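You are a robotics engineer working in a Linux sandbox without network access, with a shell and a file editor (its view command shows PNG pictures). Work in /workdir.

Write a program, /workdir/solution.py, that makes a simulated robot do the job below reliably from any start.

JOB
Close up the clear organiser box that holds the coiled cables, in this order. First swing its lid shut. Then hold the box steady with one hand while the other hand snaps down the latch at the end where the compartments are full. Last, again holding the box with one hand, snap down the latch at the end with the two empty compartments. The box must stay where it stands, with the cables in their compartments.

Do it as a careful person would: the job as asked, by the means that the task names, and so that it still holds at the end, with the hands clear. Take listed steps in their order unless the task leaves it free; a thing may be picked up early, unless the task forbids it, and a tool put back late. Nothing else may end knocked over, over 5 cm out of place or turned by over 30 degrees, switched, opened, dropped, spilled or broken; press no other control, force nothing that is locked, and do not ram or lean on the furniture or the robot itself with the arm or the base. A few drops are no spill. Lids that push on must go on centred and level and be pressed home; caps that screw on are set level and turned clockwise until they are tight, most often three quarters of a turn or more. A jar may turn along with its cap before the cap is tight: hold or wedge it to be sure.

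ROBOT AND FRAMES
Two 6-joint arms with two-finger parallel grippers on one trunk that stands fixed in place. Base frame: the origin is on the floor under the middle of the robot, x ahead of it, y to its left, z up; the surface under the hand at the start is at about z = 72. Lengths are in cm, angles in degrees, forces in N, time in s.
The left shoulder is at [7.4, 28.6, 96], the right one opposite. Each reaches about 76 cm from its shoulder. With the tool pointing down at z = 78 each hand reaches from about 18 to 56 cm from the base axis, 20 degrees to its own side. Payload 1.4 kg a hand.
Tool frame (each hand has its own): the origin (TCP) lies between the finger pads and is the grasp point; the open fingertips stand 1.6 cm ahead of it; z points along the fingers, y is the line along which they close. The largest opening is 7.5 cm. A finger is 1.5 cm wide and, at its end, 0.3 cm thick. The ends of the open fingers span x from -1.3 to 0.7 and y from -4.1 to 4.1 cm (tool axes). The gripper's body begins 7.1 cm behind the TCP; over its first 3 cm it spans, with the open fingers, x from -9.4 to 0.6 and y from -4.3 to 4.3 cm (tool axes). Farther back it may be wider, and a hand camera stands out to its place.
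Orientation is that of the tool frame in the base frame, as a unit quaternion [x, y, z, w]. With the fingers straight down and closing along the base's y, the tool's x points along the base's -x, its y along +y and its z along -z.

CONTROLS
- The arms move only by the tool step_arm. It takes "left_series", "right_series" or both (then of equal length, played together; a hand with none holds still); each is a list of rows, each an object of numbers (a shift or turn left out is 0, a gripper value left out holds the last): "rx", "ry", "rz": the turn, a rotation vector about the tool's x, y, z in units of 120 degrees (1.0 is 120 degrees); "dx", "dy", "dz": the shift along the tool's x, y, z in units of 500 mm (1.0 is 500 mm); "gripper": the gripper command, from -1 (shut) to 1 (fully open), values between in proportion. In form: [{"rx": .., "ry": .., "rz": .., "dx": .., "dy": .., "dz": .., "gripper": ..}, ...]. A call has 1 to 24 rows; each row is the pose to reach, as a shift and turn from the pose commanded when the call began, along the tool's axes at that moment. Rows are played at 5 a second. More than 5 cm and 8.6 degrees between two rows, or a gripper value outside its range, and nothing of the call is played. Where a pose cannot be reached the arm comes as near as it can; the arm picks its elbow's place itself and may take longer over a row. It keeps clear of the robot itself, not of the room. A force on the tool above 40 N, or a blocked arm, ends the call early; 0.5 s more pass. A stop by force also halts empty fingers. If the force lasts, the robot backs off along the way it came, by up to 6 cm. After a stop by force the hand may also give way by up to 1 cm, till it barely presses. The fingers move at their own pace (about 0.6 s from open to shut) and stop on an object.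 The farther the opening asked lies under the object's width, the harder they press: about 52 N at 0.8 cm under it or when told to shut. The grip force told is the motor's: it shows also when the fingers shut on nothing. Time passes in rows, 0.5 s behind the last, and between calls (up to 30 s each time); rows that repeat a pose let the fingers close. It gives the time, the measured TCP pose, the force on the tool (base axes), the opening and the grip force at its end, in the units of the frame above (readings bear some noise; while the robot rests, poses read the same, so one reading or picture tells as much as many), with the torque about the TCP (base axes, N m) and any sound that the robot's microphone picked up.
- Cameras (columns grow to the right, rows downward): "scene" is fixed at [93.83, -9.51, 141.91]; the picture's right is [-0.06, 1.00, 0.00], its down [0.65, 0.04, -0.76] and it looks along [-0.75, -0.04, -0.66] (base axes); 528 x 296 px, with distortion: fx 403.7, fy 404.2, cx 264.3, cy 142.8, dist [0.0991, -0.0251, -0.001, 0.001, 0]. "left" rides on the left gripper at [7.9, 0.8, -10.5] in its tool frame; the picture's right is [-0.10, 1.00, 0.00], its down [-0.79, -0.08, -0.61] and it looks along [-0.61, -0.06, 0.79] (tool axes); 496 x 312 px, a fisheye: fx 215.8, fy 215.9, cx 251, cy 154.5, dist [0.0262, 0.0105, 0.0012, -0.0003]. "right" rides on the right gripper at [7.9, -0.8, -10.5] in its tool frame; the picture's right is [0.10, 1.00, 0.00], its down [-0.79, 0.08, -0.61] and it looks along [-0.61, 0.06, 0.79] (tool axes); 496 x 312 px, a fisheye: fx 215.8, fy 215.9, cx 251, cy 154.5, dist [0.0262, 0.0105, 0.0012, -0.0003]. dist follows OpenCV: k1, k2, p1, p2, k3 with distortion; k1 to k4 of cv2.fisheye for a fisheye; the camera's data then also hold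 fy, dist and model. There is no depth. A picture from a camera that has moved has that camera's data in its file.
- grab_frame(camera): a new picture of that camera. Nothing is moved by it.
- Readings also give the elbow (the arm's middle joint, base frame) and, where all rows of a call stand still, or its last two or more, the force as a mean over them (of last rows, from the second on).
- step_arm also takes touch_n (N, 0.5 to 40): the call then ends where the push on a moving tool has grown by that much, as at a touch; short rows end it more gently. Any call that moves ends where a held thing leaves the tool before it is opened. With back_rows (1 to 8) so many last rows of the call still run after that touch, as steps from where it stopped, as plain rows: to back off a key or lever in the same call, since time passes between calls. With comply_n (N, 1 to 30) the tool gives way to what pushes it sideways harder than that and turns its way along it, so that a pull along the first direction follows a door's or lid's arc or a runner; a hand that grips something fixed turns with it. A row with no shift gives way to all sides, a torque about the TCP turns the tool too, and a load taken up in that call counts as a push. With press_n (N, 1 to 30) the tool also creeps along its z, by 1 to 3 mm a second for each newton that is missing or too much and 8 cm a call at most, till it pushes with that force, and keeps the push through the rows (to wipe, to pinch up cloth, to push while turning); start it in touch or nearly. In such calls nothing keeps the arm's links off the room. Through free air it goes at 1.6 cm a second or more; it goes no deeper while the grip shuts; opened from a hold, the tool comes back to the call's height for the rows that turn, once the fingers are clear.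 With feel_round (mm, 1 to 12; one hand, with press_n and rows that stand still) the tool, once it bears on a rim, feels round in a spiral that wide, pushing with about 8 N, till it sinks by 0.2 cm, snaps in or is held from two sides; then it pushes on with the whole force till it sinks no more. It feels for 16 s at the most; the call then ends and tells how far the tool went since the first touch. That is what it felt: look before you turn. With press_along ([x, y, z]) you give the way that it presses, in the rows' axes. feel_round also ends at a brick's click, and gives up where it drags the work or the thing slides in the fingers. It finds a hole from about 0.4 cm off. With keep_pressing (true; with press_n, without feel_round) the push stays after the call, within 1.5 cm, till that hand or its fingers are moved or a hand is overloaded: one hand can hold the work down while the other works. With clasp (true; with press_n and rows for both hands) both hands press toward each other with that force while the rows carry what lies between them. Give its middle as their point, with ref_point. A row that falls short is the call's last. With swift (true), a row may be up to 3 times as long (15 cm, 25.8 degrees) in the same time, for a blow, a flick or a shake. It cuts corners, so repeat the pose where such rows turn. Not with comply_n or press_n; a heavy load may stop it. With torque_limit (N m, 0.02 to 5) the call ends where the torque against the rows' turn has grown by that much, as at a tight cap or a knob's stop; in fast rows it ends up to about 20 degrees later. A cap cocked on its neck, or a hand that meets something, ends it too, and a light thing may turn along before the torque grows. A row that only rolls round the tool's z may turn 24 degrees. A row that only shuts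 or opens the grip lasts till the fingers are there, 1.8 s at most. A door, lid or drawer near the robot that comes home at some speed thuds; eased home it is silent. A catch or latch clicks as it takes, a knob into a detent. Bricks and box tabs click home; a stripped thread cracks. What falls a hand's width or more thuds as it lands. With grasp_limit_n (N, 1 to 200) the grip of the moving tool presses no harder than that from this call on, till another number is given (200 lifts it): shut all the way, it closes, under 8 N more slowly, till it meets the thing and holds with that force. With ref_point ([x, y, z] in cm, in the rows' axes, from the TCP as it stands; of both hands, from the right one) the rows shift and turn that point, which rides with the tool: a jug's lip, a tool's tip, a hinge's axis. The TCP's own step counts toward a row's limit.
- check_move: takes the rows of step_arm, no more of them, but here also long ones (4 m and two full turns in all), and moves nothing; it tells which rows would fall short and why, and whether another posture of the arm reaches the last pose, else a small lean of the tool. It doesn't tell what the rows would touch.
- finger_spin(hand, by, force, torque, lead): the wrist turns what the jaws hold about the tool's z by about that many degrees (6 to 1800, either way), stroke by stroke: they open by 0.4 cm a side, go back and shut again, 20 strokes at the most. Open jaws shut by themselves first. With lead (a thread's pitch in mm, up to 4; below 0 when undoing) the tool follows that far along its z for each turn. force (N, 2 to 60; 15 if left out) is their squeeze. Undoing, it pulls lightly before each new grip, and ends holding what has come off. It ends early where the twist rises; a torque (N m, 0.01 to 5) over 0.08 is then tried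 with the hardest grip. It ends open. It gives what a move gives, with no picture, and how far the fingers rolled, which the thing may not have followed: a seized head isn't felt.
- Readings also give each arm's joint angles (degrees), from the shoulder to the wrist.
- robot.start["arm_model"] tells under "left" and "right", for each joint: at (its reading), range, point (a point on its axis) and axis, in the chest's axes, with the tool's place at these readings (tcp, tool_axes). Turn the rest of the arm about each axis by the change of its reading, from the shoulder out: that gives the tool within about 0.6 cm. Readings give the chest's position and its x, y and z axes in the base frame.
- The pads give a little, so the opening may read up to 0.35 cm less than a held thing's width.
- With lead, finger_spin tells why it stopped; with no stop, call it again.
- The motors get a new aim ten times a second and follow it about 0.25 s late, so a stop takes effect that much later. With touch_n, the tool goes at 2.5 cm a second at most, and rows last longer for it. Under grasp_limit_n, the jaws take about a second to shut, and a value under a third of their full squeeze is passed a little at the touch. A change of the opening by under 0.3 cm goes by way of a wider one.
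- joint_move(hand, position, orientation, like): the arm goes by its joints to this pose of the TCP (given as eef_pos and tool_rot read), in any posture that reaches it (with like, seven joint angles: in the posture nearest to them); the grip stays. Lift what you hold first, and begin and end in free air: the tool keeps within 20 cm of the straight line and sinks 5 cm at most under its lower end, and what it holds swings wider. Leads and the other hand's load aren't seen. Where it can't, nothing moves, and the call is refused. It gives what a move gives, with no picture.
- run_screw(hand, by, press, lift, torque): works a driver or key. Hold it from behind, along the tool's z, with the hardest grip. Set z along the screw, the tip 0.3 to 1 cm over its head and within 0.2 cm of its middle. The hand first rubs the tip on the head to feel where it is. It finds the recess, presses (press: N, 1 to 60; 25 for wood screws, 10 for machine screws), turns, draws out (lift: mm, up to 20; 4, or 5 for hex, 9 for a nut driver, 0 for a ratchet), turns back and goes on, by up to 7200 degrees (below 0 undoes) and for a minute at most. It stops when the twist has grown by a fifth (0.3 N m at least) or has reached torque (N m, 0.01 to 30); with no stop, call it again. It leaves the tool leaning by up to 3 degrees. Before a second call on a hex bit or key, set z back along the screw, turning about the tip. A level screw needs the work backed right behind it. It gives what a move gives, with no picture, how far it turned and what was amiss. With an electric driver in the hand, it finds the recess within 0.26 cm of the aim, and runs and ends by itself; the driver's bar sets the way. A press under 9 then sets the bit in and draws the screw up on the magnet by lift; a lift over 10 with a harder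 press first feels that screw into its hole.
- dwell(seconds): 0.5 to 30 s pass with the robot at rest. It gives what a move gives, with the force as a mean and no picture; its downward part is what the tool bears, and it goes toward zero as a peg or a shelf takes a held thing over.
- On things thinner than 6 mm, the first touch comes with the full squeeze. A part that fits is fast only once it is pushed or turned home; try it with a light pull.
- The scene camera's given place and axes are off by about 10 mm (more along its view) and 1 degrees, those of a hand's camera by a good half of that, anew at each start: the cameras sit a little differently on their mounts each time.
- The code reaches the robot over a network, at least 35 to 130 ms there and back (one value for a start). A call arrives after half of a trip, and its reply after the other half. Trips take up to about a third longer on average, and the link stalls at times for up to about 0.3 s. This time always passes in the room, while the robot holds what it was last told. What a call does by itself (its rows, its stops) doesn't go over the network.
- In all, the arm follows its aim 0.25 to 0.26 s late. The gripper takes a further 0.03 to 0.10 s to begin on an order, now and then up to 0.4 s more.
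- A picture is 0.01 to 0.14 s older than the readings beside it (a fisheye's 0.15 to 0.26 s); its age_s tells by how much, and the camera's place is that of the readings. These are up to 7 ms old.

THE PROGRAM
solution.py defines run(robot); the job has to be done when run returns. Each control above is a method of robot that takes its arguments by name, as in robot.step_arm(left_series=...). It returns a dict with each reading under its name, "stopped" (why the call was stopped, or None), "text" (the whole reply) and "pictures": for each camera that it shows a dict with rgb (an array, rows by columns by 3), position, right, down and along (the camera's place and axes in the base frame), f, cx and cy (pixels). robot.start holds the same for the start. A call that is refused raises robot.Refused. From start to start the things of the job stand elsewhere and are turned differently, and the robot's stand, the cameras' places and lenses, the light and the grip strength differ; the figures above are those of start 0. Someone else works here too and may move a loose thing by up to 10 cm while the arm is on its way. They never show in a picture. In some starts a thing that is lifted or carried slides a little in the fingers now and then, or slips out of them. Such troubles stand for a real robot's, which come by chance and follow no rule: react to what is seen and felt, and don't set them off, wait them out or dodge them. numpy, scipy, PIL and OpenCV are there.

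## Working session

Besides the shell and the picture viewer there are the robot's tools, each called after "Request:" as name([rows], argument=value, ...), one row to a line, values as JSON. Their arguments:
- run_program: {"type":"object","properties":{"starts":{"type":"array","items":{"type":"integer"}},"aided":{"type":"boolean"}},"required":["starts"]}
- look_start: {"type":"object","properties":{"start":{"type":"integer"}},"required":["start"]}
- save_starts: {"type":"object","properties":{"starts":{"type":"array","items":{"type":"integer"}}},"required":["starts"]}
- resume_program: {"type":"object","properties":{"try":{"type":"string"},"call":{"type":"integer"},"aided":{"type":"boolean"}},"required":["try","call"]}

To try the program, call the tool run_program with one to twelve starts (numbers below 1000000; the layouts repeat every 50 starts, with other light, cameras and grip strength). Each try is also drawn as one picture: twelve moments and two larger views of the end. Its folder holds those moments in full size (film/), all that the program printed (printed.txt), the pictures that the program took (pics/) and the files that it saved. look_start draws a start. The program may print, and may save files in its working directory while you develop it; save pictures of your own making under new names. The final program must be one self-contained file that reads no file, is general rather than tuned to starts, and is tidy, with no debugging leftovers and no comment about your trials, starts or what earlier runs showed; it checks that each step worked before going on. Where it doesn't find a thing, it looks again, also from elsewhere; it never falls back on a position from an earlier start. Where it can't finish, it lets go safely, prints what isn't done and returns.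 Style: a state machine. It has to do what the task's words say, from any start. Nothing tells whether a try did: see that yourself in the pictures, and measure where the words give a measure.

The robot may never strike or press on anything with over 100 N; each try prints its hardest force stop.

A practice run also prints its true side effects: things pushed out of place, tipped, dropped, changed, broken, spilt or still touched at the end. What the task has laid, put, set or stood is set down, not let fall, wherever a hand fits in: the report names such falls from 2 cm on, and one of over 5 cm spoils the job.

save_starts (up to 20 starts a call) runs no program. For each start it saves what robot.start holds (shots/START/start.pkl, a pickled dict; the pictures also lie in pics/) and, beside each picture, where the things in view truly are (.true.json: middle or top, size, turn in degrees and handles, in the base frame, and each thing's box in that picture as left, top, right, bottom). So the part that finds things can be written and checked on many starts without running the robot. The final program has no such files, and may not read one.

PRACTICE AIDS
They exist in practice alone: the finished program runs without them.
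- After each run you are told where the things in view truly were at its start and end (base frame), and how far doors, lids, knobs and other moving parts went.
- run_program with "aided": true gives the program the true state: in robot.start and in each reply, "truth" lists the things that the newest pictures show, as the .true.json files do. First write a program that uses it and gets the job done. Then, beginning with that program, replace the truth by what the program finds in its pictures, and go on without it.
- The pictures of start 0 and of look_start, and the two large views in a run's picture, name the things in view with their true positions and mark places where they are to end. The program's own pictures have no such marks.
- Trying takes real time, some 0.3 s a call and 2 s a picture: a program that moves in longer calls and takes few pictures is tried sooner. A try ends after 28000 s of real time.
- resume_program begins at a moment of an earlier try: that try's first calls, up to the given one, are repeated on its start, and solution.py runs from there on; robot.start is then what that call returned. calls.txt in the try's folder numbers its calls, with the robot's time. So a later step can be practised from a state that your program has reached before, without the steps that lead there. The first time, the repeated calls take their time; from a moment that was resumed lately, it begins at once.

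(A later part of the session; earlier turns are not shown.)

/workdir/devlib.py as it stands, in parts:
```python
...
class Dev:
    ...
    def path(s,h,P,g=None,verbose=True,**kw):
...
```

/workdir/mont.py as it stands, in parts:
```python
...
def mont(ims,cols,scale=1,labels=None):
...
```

View /workdir/v/a.png

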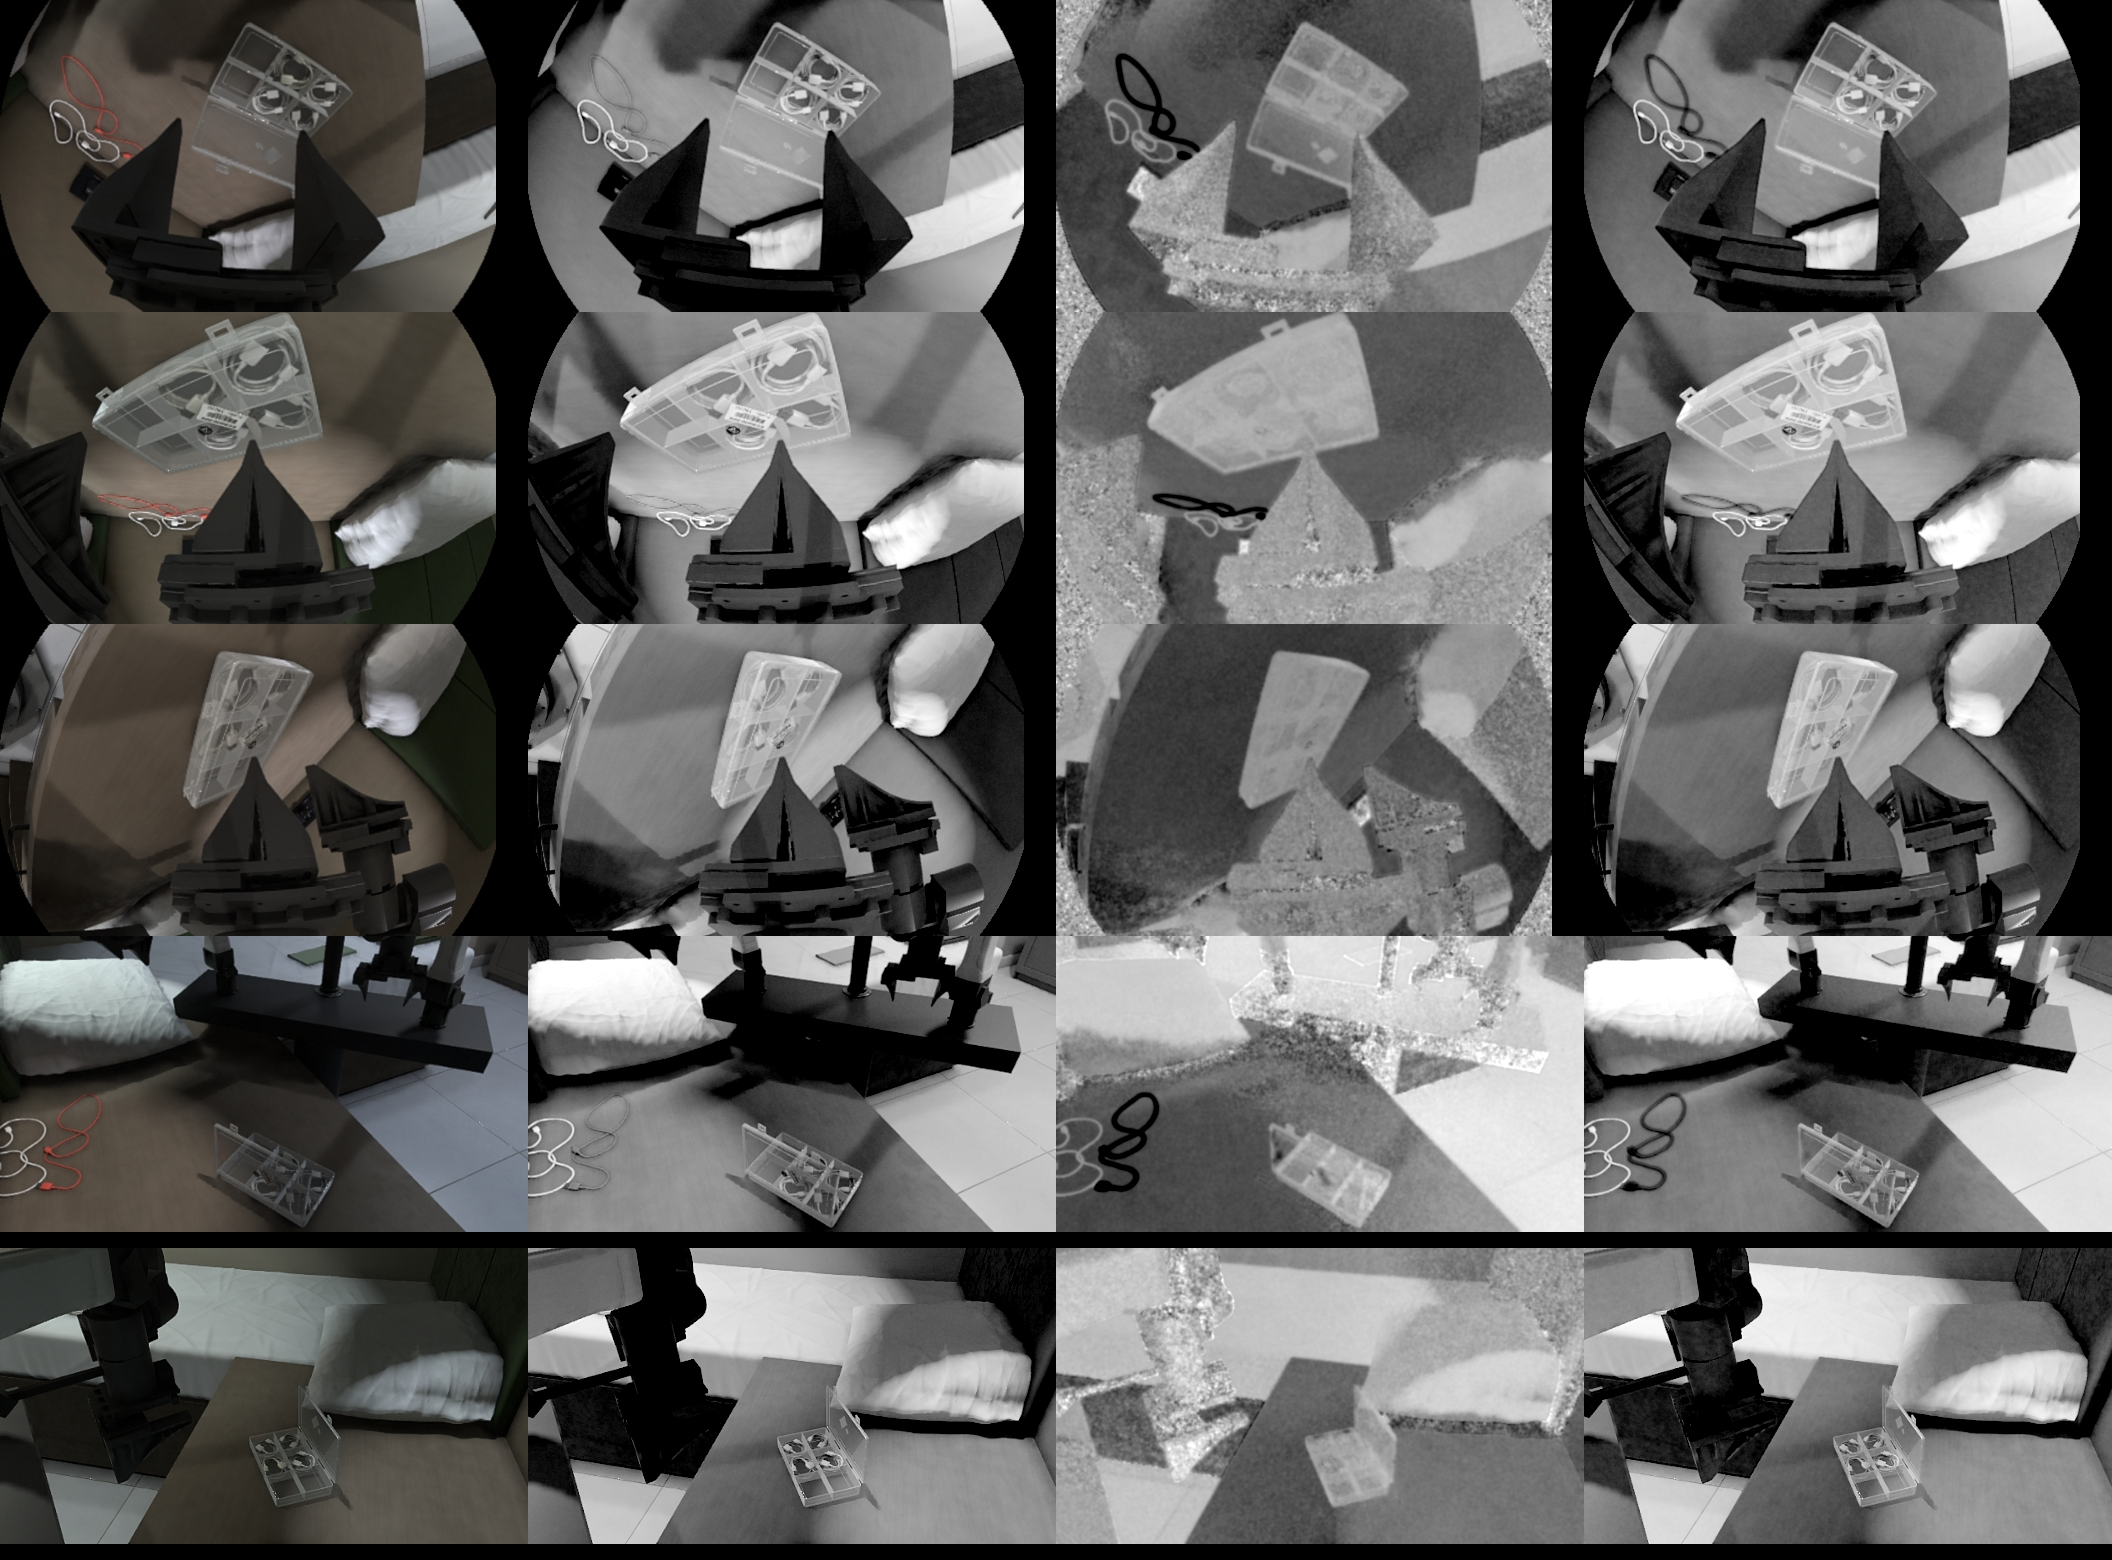

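```bash
cd /workdir; ls; cat k0.py; cat devlib.py; cat cam.py; cat lay.py; cat mont.py; cat show.py
```

```text
cam.py
devlib.py
ex1.py
ex2.py
ex3.py
ex4.py
ex5.py
ex6.py
k0.py
kin.py
lay.py
mont.py
pics
runs
shots
show.py
solution.py
start0
stiff.py
v
import numpy as np,pickle
from scipy.spatial.transform import Rotation as Rot
def rotv(v): return Rot.from_rotvec(v).as_matrix()
def pose(R,p):
    T=np.eye(4);T[:3,:3]=R;T[:3,3]=p;return T
class Arm:
    def __init__(s,start,hand):
        m=start['arm_model'][hand];idx=[0,1,3,4,5,6]
        s.at=np.radians(np.array(m['at'])[idx]);s.rng=np.radians(np.array(m['range'])[idx])
        c=np.array(start['chest position']);A=np.array(start['chest axes']).T
        s.pt=np.array(m['point'])[idx]@A.T+c;s.ax=np.array(m['axis'])[idx]@A.T
        s.ax/=np.linalg.norm(s.ax,axis=1)[:,None]
        s.T0=pose(Rot.from_matrix(A@np.array(m['tool_axes']).T).as_matrix(),A@np.array(m['tcp'])+c)
    def fk(s,q,full=False):
        T=np.eye(4);P=[];A=[]
        for i in range(6):
            P.append(T[:3,:3]@s.pt[i]+T[:3,3]);A.append(T[:3,:3]@s.ax[i])
            R=rotv(s.ax[i]*(q[i]-s.at[i]));T=T@pose(R,s.pt[i]-R@s.pt[i])
        T=T@s.T0
        return (T,np.array(P),np.array(A)) if full else T
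    def ik(s,T,q=None,n=60):
        q=np.array(s.at if q is None else q)
        for _ in range(n):
            F,P,A=s.fk(q,True)
            e=np.r_[T[:3,3]-F[:3,3],20*Rot.from_matrix(T[:3,:3]@F[:3,:3].T).as_rotvec()]
            if np.linalg.norm(e)<.01:break
            J=np.vstack([np.cross(A,F[:3,3]-P).T,20*A.T])
            d=J.T@np.linalg.solve(J@J.T+1.0*np.eye(6),e)
            d*=min(1,.4/abs(d).max())
            q=np.clip(q+d,s.rng[:,0],s.rng[:,1])
        return q,np.linalg.norm(e)
def tool(az,tilt,roll=0):
    R0=np.diag([-1.,1,-1])
    return Rot.from_euler('z',az,degrees=True).as_matrix()@Rot.from_euler('y',-tilt,degrees=True).as_matrix()@R0@Rot.from_euler('z',roll,degrees=True).as_matrix()
import cv2,json,time
from scipy.spatial.transform import Slerp
def interp(A,B,s):
    d=Rot.from_matrix(A[:3,:3].T@B[:3,:3]).as_rotvec()
    return pose(A[:3,:3]@rotv(d*s),A[:3,3]+(B[:3,3]-A[:3,3])*s)
def row(A,B,g=None):
    D=np.linalg.inv(A)@B;r=np.degrees(Rot.from_matrix(D[:3,:3]).as_rotvec())/120;t=D[:3,3]/50
    o=dict(rx=r[0],ry=r[1],rz=r[2],dx=t[0],dy=t[1],dz=t[2])
    o={k:float(v) for k,v in o.items()}
    if g is not None:o['gripper']=float(g)
    return o
def extra(rep):
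    return [l for l in rep['text'].split('\n') if not l.startswith(('left_','right_','chest','t:','right joints','left joints'))]
class Dev:
    def __init__(s,robot):
        s.r=robot;s.last=robot.start;s.n=0;s.log=[]
        s.truth={};s.arms={h:Arm(robot.start,h) for h in('left','right')}
        s.upd(robot.start)
        s.cmd={h:s.meas(h) for h in('left','right')}
    def upd(s,rep):
        if 'left_eef_pos' in rep: s.last=rep
        for t in rep.get('truth',[]) or []: s.truth[t['name']]=t
    def meas(s,h): return pose(Rot.from_quat(s.last[h+'_tool_rot']).as_matrix(),s.last[h+'_eef_pos'])
    def move(s,h,T,g=None,step=3.,hold=1,verbose=True,**kw):
        A=s.cmd[h]
        ang=np.degrees(np.linalg.norm(Rot.from_matrix(A[:3,:3].T@T[:3,:3]).as_rotvec()))
        n=int(max(1,np.ceil(np.linalg.norm(T[:3,3]-A[:3,3])/step),np.ceil(ang/7)))
        P=[interp(A,T,(i+1)/n) for i in range(n)]+[T]*hold
        return s.path(h,P,g,verbose,**kw)
    def q(s,h): return np.radians(np.array(s.last[h+'_joint angles'])[[0,1,3,4,5,6]])
    def jmove(s,h,T,g=None,hold=1,**kw):
        a=s.arms[h];q0,_=a.ik(s.cmd[h],s.q(h));q1,e=a.ik(T,q0,200)
        if e>.05: print('UNREACH',h,e,np.degrees(q1).round())
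        n=1
        while True:
            P=[a.fk(q0+(q1-q0)*i/n) for i in range(n+1)]
            if all(np.linalg.norm(A[:3,3]-B[:3,3])<3.5 and Rot.from_matrix(A[:3,:3].T@B[:3,:3]).magnitude()<.13 for A,B in zip(P,P[1:])):break
            n+=1
        return s.path(h,P[1:]+P[-1:]*hold,g,**kw)
    def path(s,h,P,g=None,verbose=True,**kw):
        while P:
            C,P=P[:24],P[24:]
            rep=s.r.step_arm(**{h+'_series':[row(s.cmd[h],X,g) for X in C]},**kw)
            s.upd(rep);s.cmd[h]=C[-1]
            M=s.meas(h)
            s.log.append(dict(h=h,cmd=C[-1],stopped=rep['stopped'],rep={k:v for k,v in rep.items() if k not in('pictures',)}));pickle.dump(s.log,open('log.pkl','wb'))
            if verbose: print('move',h,'t',rep['t'],'cmd',np.round(C[-1][:3,3],2),'err',np.round(M[:3,3]-C[-1][:3,3],2),'rot',np.round(np.degrees(Rot.from_matrix(M[:3,:3]@C[-1][:3,:3].T).as_rotvec()),1),'F',rep[h+'_wrist_force'],'w',rep[h+'_gripper_width'],'stop',rep['stopped'],extra(rep))
            if rep['stopped'] or 'out of reach' in rep['text']:
                s.cmd[h]=M;break
        return rep
    def snap(s,cam,tag=''):
        rep=s.r.grab_frame(camera=cam);s.upd(rep)
        p=rep['pictures'][cam]
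        pickle.dump(dict(pic=p,truth=dict(s.truth),read={k:v for k,v in s.last.items() if k not in('pictures','truth')},cam=cam,tag=tag),open(f'snap_{s.n:03d}_{cam}_{tag}.pkl','wb'));s.n+=1
        return p
KP=np.array([80,80,80,40,10,10.])
def loaded(arm,T,F,q=None):
    q,e=arm.ik(T,q)
    X,P,A=arm.fk(q,True)
    tipp=(X@[-.3,0,1.6,1])[:3]
    return arm.fk(q+(np.cross(A,tipp-P)/100@F)/KP)

def radial(h,p): return np.degrees(np.arctan2(p[1]-(30 if h=='left' else -30),p[0]-6))
def both(d,P,n=4,hold=2):
    rows={}
    for h,T in P.items():
        A=d.cmd[h];rows[h+'_series']=[row(A,interp(A,T,min(1,(i+1)/n))) for i in range(n+hold)]
    rep=d.r.step_arm(**rows);d.upd(rep)
    for h,T in P.items(): d.cmd[h]=T
    print('both',rep['t'],rep['left_wrist_force'],rep['right_wrist_force'],extra(rep))
    if rep['stopped'] or 'out of reach' in rep['text']:
        for h in P: d.cmd[h]=d.meas(h)
import numpy as np,cv2
def project(p,X,T=None):
    """X base points -> pixels"""
    R=np.array([p['right'],p['down'],p['along']]);Y=(X-p['position'])@R.T
    return pix(p,Y)
def pix(p,Y):
    k=p['dist']
    if p['model']=='fisheye':
        r=np.hypot(Y[...,0],Y[...,1])+1e-9;t=np.arctan2(r,Y[...,2]);t2=t*t
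        s=t*(1+t2*(k[0]+t2*(k[1]+t2*(k[2]+t2*k[3]))))/r
        x,y=Y[...,0]*s,Y[...,1]*s
    else:
        x,y=Y[...,0]/Y[...,2],Y[...,1]/Y[...,2];r2=x*x+y*y
        s=1+r2*(k[0]+r2*(k[1]+r2*k[4]))
        x,y=x*s+2*k[2]*x*y+k[3]*(r2+2*x*x),y*s+k[2]*(r2+2*y*y)+2*k[3]*x*y
    return np.stack([p['f']*x+p['cx'],p['fy']*y+p['cy']],-1)
import json,glob,pickle,numpy as np,os
for s in sorted(int(x) for x in os.listdir('shots')):
    T={}
    for c in ['scene','left','right']:
        for t in json.load(open(f'shots/{s}/pics/000_{c}.true.json'))['things']: T.setdefault(t['name'],t)
    d=pickle.load(open(f'shots/{s}/start.pkl','rb'))
    b=T['clear organiser box'];l=T['organiser box lid']
    cab=np.mean([t['centre'] for n,t in T.items() if 'coiled' in n and 'plug' not in n],0)
    ax=np.array(l['axis'])
    print(s,b['centre'],b['size'],b['yaw'],'lid',l['now'],l['axis'][:2],'full',round((cab-b['centre'])@ax,1),'L',np.round(d['left_eef_pos']),'R',np.round(d['right_eef_pos']),'cam',np.round(d['pictures']['scene']['position']),[n for n in T if 'coiled' not in n and 'organiser' not in n])
import sys,cv2,numpy as np
def mont(ims,cols,scale=1,labels=None):
    ims=[cv2.resize(i,None,fx=scale,fy=scale,interpolation=cv2.INTER_CUBIC) for i in ims]
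    h=max(i.shape[0] for i in ims);w=max(i.shape[1] for i in ims)
    rows=(len(ims)+cols-1)//cols
    o=np.zeros((rows*h,cols*w,3),np.uint8)
    for k,i in enumerate(ims):
        y,x=k//cols*h,k%cols*w
        o[y:y+i.shape[0],x:x+i.shape[1]]=i
        if labels: cv2.putText(o,str(labels[k]),(x+4,y+16),0,.55,(0,255,255),1)
    return o
import sys,glob,pickle
from mont import *
run=sys.argv[1];sel=sys.argv[2].split(',') if len(sys.argv)>2 and sys.argv[2]!='all' else None
cols=int(sys.argv[3]) if len(sys.argv)>3 else 3;sc=float(sys.argv[4]) if len(sys.argv)>4 else 1
fs=sorted(glob.glob(f'runs/{run}*/**/snap_*.pkl',recursive=True))
if sel: fs=[f for f in fs if str(int(f.split('snap_')[1][:3])) in sel]
ims=[(255*(pickle.load(open(f,'rb'))['pic']['rgb'][:,:,::-1]/255.)**.75).astype(np.uint8) for f in fs]
cv2.imwrite('v/a.png',mont(ims,cols,sc,[f.split('/')[1][:3]+' '+f.split('snap_')[1][:-4] for f in fs]))
```

```bash
cd /workdir; cat ex6.py; python3 lay.py; ls runs; cat shots/0/pics/*scene*.true.json
```

```text
def run(robot):
    d=Dev(robot)
    arms=d.arms
    b=d.truth['clear organiser box'];l=d.truth['organiser box lid']
    c=np.array(b['centre']);c[2]=72
    az=b['yaw']+90
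    Rb=Rot.from_euler('z',az,degrees=True).as_matrix()
    def W(x,y,z): return c+Rb@np.array([x,y,z])
    def tip(R,p): return pose(R,p-R@np.array([0,0,1.6]))
    def st(): 
        T=d.truth
        print('   ',[T[n].get('now') for n in T if 'organiser' in n and 'now' in T[n]],T['clear organiser box']['centre'],T['clear organiser box']['yaw'],'tips',[np.round(Rb.T@((d.meas(h)@[0,0,1.6,1])[:3]-c),2) for h in('left','right')])
    d.jmove('right',pose(tool(0,10),[32,-22,100]),g=-1)
    h='left'
    R=tool(radial(h,W(8,0,0)),40)
    d.jmove(h,tip(R,W(11,0,22)),g=-1)
    d.move(h,tip(R,W(11,0,13.)))
    d.move(h,tip(R,W(4,0,13.)),step=.7,hold=5);st()
    R=tool(radial(h,W(-7,5.5,0)),45,60)
    print(R)
    d.jmove(h,tip(R,W(-7.7,5.55,10)));st()
    RL=tool(radial('right',W(4,2,0)),32)
    d.jmove('right',tip(RL,W(4,2,10)),g=-1);st()
    d.snap('left','hov');d.snap('right','hov')
    T=tip(RL,W(4,2,3.7))
    for f in[0,6,12,17]:
        d.move('right',loaded(arms['right'],T,np.array([0,0,-f])),hold=3);st()
    d.snap(h,'a');d.snap('right','a');d.snap('scene','a')
    c=np.array(d.truth['clear organiser box']['centre']);c[2]=72
    for u,z in [(-7.7,4),(-7.7,3),(-7.7,1.6),(-7.3,1.6),(-7.0,1.6)]:
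        d.move(h,tip(R,W(u,5.55,z)),hold=2);st()
    d.snap(h,'p');d.snap('right','p')
    TL=tip(R,W(-6.9,5.55,1.9))
    for f in[1,2,3,4,6,8,10,12,14,16]:
        both(d,{'left':loaded(arms[h],TL,Rb@[f,0,0]),'right':loaded(arms['right'],T,Rb@[-max(0,f-2),0,-17])});st()
    d.snap(h,'p');d.snap('right','p')
    both(d,{'left':TL,'right':loaded(arms['right'],T,Rb@[0,0,-17])},n=8);st()
    d.move(h,tip(R,W(-9,5.55,2)));st();d.snap(h,'e')
    d.move(h,tip(R,W(-9,5.55,7)));st();d.snap(h,'e')
    d.move('right',T);d.move('right',tip(RL,W(4,2,8)),g=-1);st();d.snap('right','e')
    d.snap('scene','z')
0 [46.9, -15.1, 73.3] [20.3, 13.2, 2.7] -105.0 lid 86.3 [0.26, 0.97] full 3.4 L [ 27.   5. 102.] R [ 34. -26. 102.] cam [ 94. -10. 142.] ['right bench drawer']
1 [47.4, 16.2, 73.3] [20.3, 13.2, 2.7] -105.0 lid 81.0 [0.25, 0.97] full 3.3 L [ 31.  24. 102.] R [ 40. -30.  88.] cam [ 98.  -9. 149.] ['red cable', 'right bench drawer']
2 [58.4, 3.4, 73.3] [20.3, 13.2, 2.7] -105.0 lid 86.3 [0.26, 0.97] full 3.4 L [ 29.  17. 102.] R [ 27. -45. 102.] cam [105.  16. 138.] ['right white pillow']
3 [54.1, 2.4, 73.3] [20.3, 13.2, 2.7] -105.0 lid 86.3 [0.26, 0.97] full 3.3 L [ 25.  10. 102.] R [ 26.  -8. 102.] cam [ 90. -21. 143.] []
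4 [50.8, 5.6, 73.3] [20.3, 13.2, 2.7] -105.0 lid 86.3 [0.26, 0.97] full 3.4 L [ 29.  16. 102.] R [ 26.  -6. 102.] cam [ 18.  54. 141.] []
5 [45.5, 10.9, 73.3] [20.3, 13.2, 2.7] -105.0 lid 86.2 [0.26, 0.97] full 3.4 L [ 32.  23. 102.] R [ 27.  -6. 102.] cam [ 92.  28. 137.] []
6 [49.0, 7.4, 73.3] [20.3, 13.2, 2.7] -105.0 lid 86.3 [0.26, 0.97] full 3.4 L [ 28.  18. 102.] R [ 26.  -6. 102.] cam [ 32.  55. 146.] []
7 [40.7, 8.6, 73.3] [20.3, 13.2, 2.7] -105.0 lid 86.1 [0.26, 0.97] full 3.4 L [ 29.  17. 102.] R [ 26.  -9. 102.] cam [ 33.  67. 133.] []
8 [45.4, 11.0, 73.3] [20.3, 13.2, 2.7] -105.0 lid 86.4 [0.26, 0.97] full 3.4 L [ 30.  25. 102.] R [ 26.  -7. 102.] cam [ 79.  17. 152.] []
9 [45.4, -9.5, 73.3] [20.3, 13.2, 2.7] -105.0 lid 86.3 [0.26, 0.97] full 3.4 L [ 27.   5. 102.] R [ 31. -23. 102.] cam [120.  13. 159.] []
10 [53.0, -3.6, 73.3] [20.3, 13.2, 2.7] -105.0 lid 86.4 [0.26, 0.97] full 3.4 L [ 26.   8. 102.] R [ 29. -16. 102.] cam [ 83.  28. 144.] []
11 [49.5, 7.0, 73.3] [20.3, 13.2, 2.7] -105.0 lid 86.4 [0.26, 0.97] full 3.3 L [ 32.  23. 102.] R [ 25. -10. 102.] cam [ 44.  58. 144.] ['right bench drawer']
12 [44.3, 12.1, 73.3] [20.3, 13.2, 2.7] -105.0 lid 85.5 [0.26, 0.97] full 4.6 L [ 32.  23. 102.] R [ 40. -30.  88.] cam [ 55. -45. 153.] ['red cable', 'right bench drawer']
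13 [48.0, -6.9, 73.3] [20.3, 13.2, 2.7] -105.0 lid 86.3 [0.26, 0.97] full 3.4 L [ 27.   5. 102.] R [ 27. -19. 102.] cam [ 84.  -5. 149.] []
14 [53.9, -3.7, 73.3] [20.3, 13.2, 2.7] -60.0 lid 86.2 [-0.5, 0.87] full 3.4 L [ 26.   9. 102.] R [ 26. -10. 102.] cam [ 58. -62. 139.] []
15 [54.8, -0.1, 73.3] [20.3, 13.2, 2.7] -60.0 lid 86.4 [-0.5, 0.87] full 3.4 L [ 25.  11. 102.] R [ 25. -10. 102.] cam [ 20. -46. 147.] []
16 [62.2, 1.3, 73.3] [20.3, 13.2, 2.7] -105.0 lid 86.5 [0.26, 0.97] full 3.4 L [ 30.  15. 102.] R [ 26.  -9. 102.] cam [100.  11. 144.] ['right bench drawer']
17 [60.7, -4.3, 73.3] [20.3, 13.2, 2.7] -105.0 lid 86.3 [0.26, 0.97] full 3.4 L [ 26.   8. 102.] R [ 30. -14. 102.] cam [ 18.  43. 143.] []
18 [53.5, -8.5, 73.3] [20.3, 13.2, 2.7] -105.0 lid 86.3 [0.26, 0.97] full 3.4 L [ 26.   7. 102.] R [ 29. -16. 102.] cam [ 92.  -1. 148.] ['right bench drawer']
19 [67.3, -3.8, 73.3] [20.3, 13.2, 2.7] -105.0 lid 86.2 [0.26, 0.97] full nan L [ 25.  11. 102.] R [ 29. -16. 102.] cam [ 48.  60. 140.] ['right bench drawer']
20 [61.7, -0.3, 73.3] [20.3, 13.2, 2.7] -105.0 lid 86.3 [0.26, 0.97] full 3.4 L [ 30.  15. 102.] R [ 25. -10. 102.] cam [ 20. -53. 138.] []
21 [55.3, 1.1, 73.3] [20.3, 13.2, 2.7] -105.0 lid 86.3 [0.26, 0.97] full 3.3 L [ 26.  11. 102.] R [ 25. -10. 102.] cam [ 62.  52. 141.] []
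22 [48.7, 7.7, 73.3] [20.3, 13.2, 2.7] -105.0 lid 86.4 [0.26, 0.97] full 3.4 L [ 29.  16. 102.] R [ 27.  -5. 102.] cam [ 97.  -6. 135.] []
23 [53.6, -1.3, 73.3] [20.3, 13.2, 2.7] -105.0 lid 86.2 [0.26, 0.97] full 3.4 L [ 30.  14. 102.] R [ 29. -16. 102.] cam [ 88.  -0. 150.] ['right bench drawer']
24 [59.5, -2.5, 73.3] [20.3, 13.2, 2.7] -105.0 lid 86.3 [0.26, 0.97] full 3.4 L [ 25.  10. 101.] R [ 29. -16. 102.] cam [ 89.  -8. 152.] ['right bench drawer']
25 [57.2, -4.9, 73.3] [20.3, 13.2, 2.7] -105.0 lid 86.2 [0.26, 0.97] full 3.4 L [ 26.   7. 102.] R [ 28. -18. 102.] cam [ 84. -22. 152.] ['right bench drawer']
26 [55.6, 0.6, 73.3] [20.3, 13.2, 2.7] -105.0 lid 86.4 [0.26, 0.97] full 3.3 L [ 30.  14. 102.] R [ 26. -46. 102.] cam [ 93.  25. 143.] ['right white pillow', 'red cable']
27 [48.3, -6.7, 73.3] [20.3, 13.2, 2.7] -105.0 lid 86.5 [0.26, 0.97] full 3.4 L [ 27.   6. 102.] R [ 29. -16. 102.] cam [ 81. -12. 152.] []
28 [50.1, 6.3, 73.3] [20.3, 13.2, 2.7] -105.0 lid 86.3 [0.26, 0.97] full 3.4 L [ 29.  17. 102.] R [ 27.  -6. 102.] cam [ 97.  -3. 138.] []
29 [58.8, -2.4, 73.3] [20.3, 13.2, 2.7] -105.0 lid 86.3 [0.26, 0.97] full 3.4 L [ 30.  14. 102.] R [ 30. -15. 102.] cam [ 94. -11. 148.] ['right bench drawer']
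30 [58.7, 3.7, 73.3] [20.3, 13.2, 2.7] -105.0 lid 86.2 [0.26, 0.97] full 3.4 L [ 30.  14. 102.] R [ 26.  -8. 102.] cam [105.  14. 135.] []
31 [43.3, 6.1, 73.3] [20.3, 13.2, 2.7] -105.0 lid 86.5 [0.25, 0.97] full 3.3 L [ 28.  19. 102.] R [ 27.  -6. 102.] cam [104.  36. 169.] []
32 [48.4, 15.1, 73.3] [20.3, 13.2, 2.7] -105.0 lid 86.3 [0.26, 0.97] full 3.4 L [ 27.  19. 102.] R [ 39. -30.  88.] cam [ 25.  59. 147.] ['red cable', 'right bench drawer']
33 [51.0, -4.0, 73.3] [20.3, 13.2, 2.7] -105.0 lid 86.3 [0.26, 0.97] full 3.4 L [ 27.   6. 102.] R [ 29. -17. 102.] cam [ 96.  13. 136.] []
34 [45.4, -9.5, 73.3] [20.3, 13.2, 2.7] -105.0 lid 86.4 [0.26, 0.97] full 3.4 L [ 26.   8. 102.] R [ 31. -25. 102.] cam [ 89.  10. 141.] []
35 [51.4, 5.0, 73.3] [20.3, 13.2, 2.7] -105.0 lid 86.3 [0.26, 0.97] full 3.3 L [ 29.  16. 102.] R [ 26.  -9. 102.] cam [ 68. -28. 153.] []
36 [55.8, 0.9, 73.3] [20.3, 13.2, 2.7] -105.0 lid 86.3 [0.26, 0.97] full 2.1 L [ 25.  10. 102.] R [ 30. -14. 102.] cam [ 83. -16. 152.] []
37 [59.4, 4.1, 73.3] [20.3, 13.2, 2.7] -105.0 lid 86.4 [0.26, 0.97] full 3.3 L [ 29.  17. 102.] R [ 25. -11. 102.] cam [ 95.  -8. 147.] ['right bench drawer']
38 [49.7, -12.4, 73.3] [20.3, 13.2, 2.7] -105.0 lid 86.3 [0.26, 0.97] full 3.4 L [ 31.  30. 102.] R [ 32. -23. 102.] cam [ 74. -29. 158.] ['right bench drawer']
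39 [52.0, -2.9, 73.3] [20.3, 13.2, 2.7] -105.0 lid 86.2 [0.26, 0.97] full 3.3 L [ 26.   8. 102.] R [ 30. -15. 102.] cam [ 58.  51. 139.] ['right bench drawer']
003_start0
004_start0
005_start0
006_start0
007_start4
008_start4
009_start4
{"time_s": 0.0, "things": [{"name": "organiser box lid", "centre": [53.7, -16.9, 81.3], "handles": [[53.0, -16.7, 87.7]], "moves": "turns", "axis": [0.26, 0.97, 0.0], "pivot": [53.5, -16.9, 74.7], "now": 86.3, "shut_open": [0.0, 200.0], "box": [166, 209, 283, 291]}, {"name": "clear organiser box", "centre": [46.9, -15.1, 73.3], "size": [20.3, 13.2, 2.7], "yaw": -105.0, "tilt": 0, "foot_top_z": [72.0, 74.7], "box": [176, 205, 296, 294]}, {"name": "coiled ivory cable small plug", "centre": [41.5, -14.5, 73.6], "size": [1.1, 0.6, 2.8], "yaw": 160.0, "tilt": 86, "foot_top_z": [73.2, 74.0], "box": [238, 220, 250, 226]}, {"name": "coiled ivory cable wide plug", "centre": [45.6, -15.2, 73.5], "size": [1.5, 0.8, 3.8], "yaw": -172.0, "tilt": 89, "foot_top_z": [73.0, 73.9], "box": [229, 236, 248, 244]}, {"name": "coiled ivory cable", "centre": [44.0, -14.1, 72.7], "corners": [[47.0, -14.3, 73.0], [44.7, -11.3, 73.5], [41.1, -14.5, 72.7], [43.6, -17.4, 72.7]], "top_z": 73.8, "box": [228, 223, 259, 249]}, {"name": "back middle coiled white cable wide plug", "centre": [48.7, -16.1, 73.4], "size": [1.5, 0.8, 3.8], "yaw": 26.0, "tilt": 89, "foot_top_z": [72.9, 73.8], "box": [223, 247, 243, 259]}, {"name": "back middle coiled white cable", "centre": [50.3, -16.2, 72.7], "corners": [[51.4, -18.9, 73.6], [52.6, -14.5, 72.7], [48.9, -13.3, 72.5], [47.6, -17.3, 72.7]], "top_z": 73.8, "box": [214, 250, 248, 277]}, {"name": "front left coiled white cable wide plug", "centre": [44.4, -7.4, 73.4], "size": [1.5, 0.8, 3.8], "yaw": 17.0, "tilt": 88, "foot_top_z": [72.9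, 73.9], "box": [268, 232, 288, 241]}, {"name": "back middle coiled white cable small plug", "centre": [51.7, -14.3, 73.5], "size": [1.1, 0.6, 2.8], "yaw": 29.0, "tilt": 82, "foot_top_z": [73.0, 74.0], "box": [233, 263, 248, 271]}, {"name": "front left coiled white cable", "centre": [45.9, -8.1, 72.7], "corners": [[47.4, -10.6, 73.5], [48.3, -6.5, 72.7], [44.5, -5.2, 72.5], [43.4, -9.5, 72.7]], "top_z": 73.6, "box": [258, 232, 290, 258]}, {"name": "back left coiled white cable wide plug", "centre": [51.6, -11.0, 73.4], "size": [1.5, 0.8, 3.8], "yaw": 113.0, "tilt": 88, "foot_top_z": [73.0, 73.9], "box": [251, 258, 264, 277]}, {"name": "front left coiled white cable small plug", "centre": [47.8, -6.5, 73.4], "size": [1.1, 0.6, 2.8], "yaw": 17.0, "tilt": 83, "foot_top_z": [72.9, 73.8], "box": [275, 249, 289, 256]}, {"name": "back left coiled white cable small plug", "centre": [50.7, -7.5, 73.5], "size": [1.1, 0.6, 2.8], "yaw": 111.0, "tilt": 86, "foot_top_z": [73.1, 73.9], "box": [272, 258, 280, 271]}, {"name": "back left coiled white cable", "centre": [52.1, -9.2, 72.7], "corners": [[53.3, -11.9, 72.7], [54.7, -7.8, 73.4], [50.6, -6.7, 72.7], [49.3, -11.0, 72.5]], "top_z": 73.6, "box": [249, 258, 283, 288]}, {"name": "right bench drawer", "centre": [24.5, -31.3, 59.3], "handles": [[8.2, -15.1, 61.5]], "moves": "slides", "axis": [-0.71, 0.71, 0.0], "now": 0.0, "shut_open": [0.0, 36.0]}]}
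numpy/_core/fromnumeric.py:3860: RuntimeWarning: Mean of empty slice.
  return _methods._mean(a, axis=axis, dtype=dtype,
numpy/_core/_methods.py:144: RuntimeWarning: invalid value encountered in scalar divide
  ret = ret.dtype.type(ret / rcount)
```

```bash
cd /workdir; python3 - <<'E'
import cv2,numpy as np
from mont import *
ims=[cv2.imread(f'shots/{s}/pics/000_scene.png') for s in range(0,20)]
cv2.imwrite('v/a.png',mont(ims,4,0.9,list(range(20))))
E
python3 show.py 009 all 3 1; cp v/a.png v/b.png; python3 - <<'E'
import cv2,numpy as np,os
os.chdir('/workdir')
import sys; sys.path.insert(0,'.')
from mont import *
ims=[cv2.imread(f'shots/{s}/pics/000_scene.png') for s in range(0,20)]
cv2.imwrite('v/a.png',mont(ims,4,0.9,list(range(20))))
E
```

```text
(no output)
```

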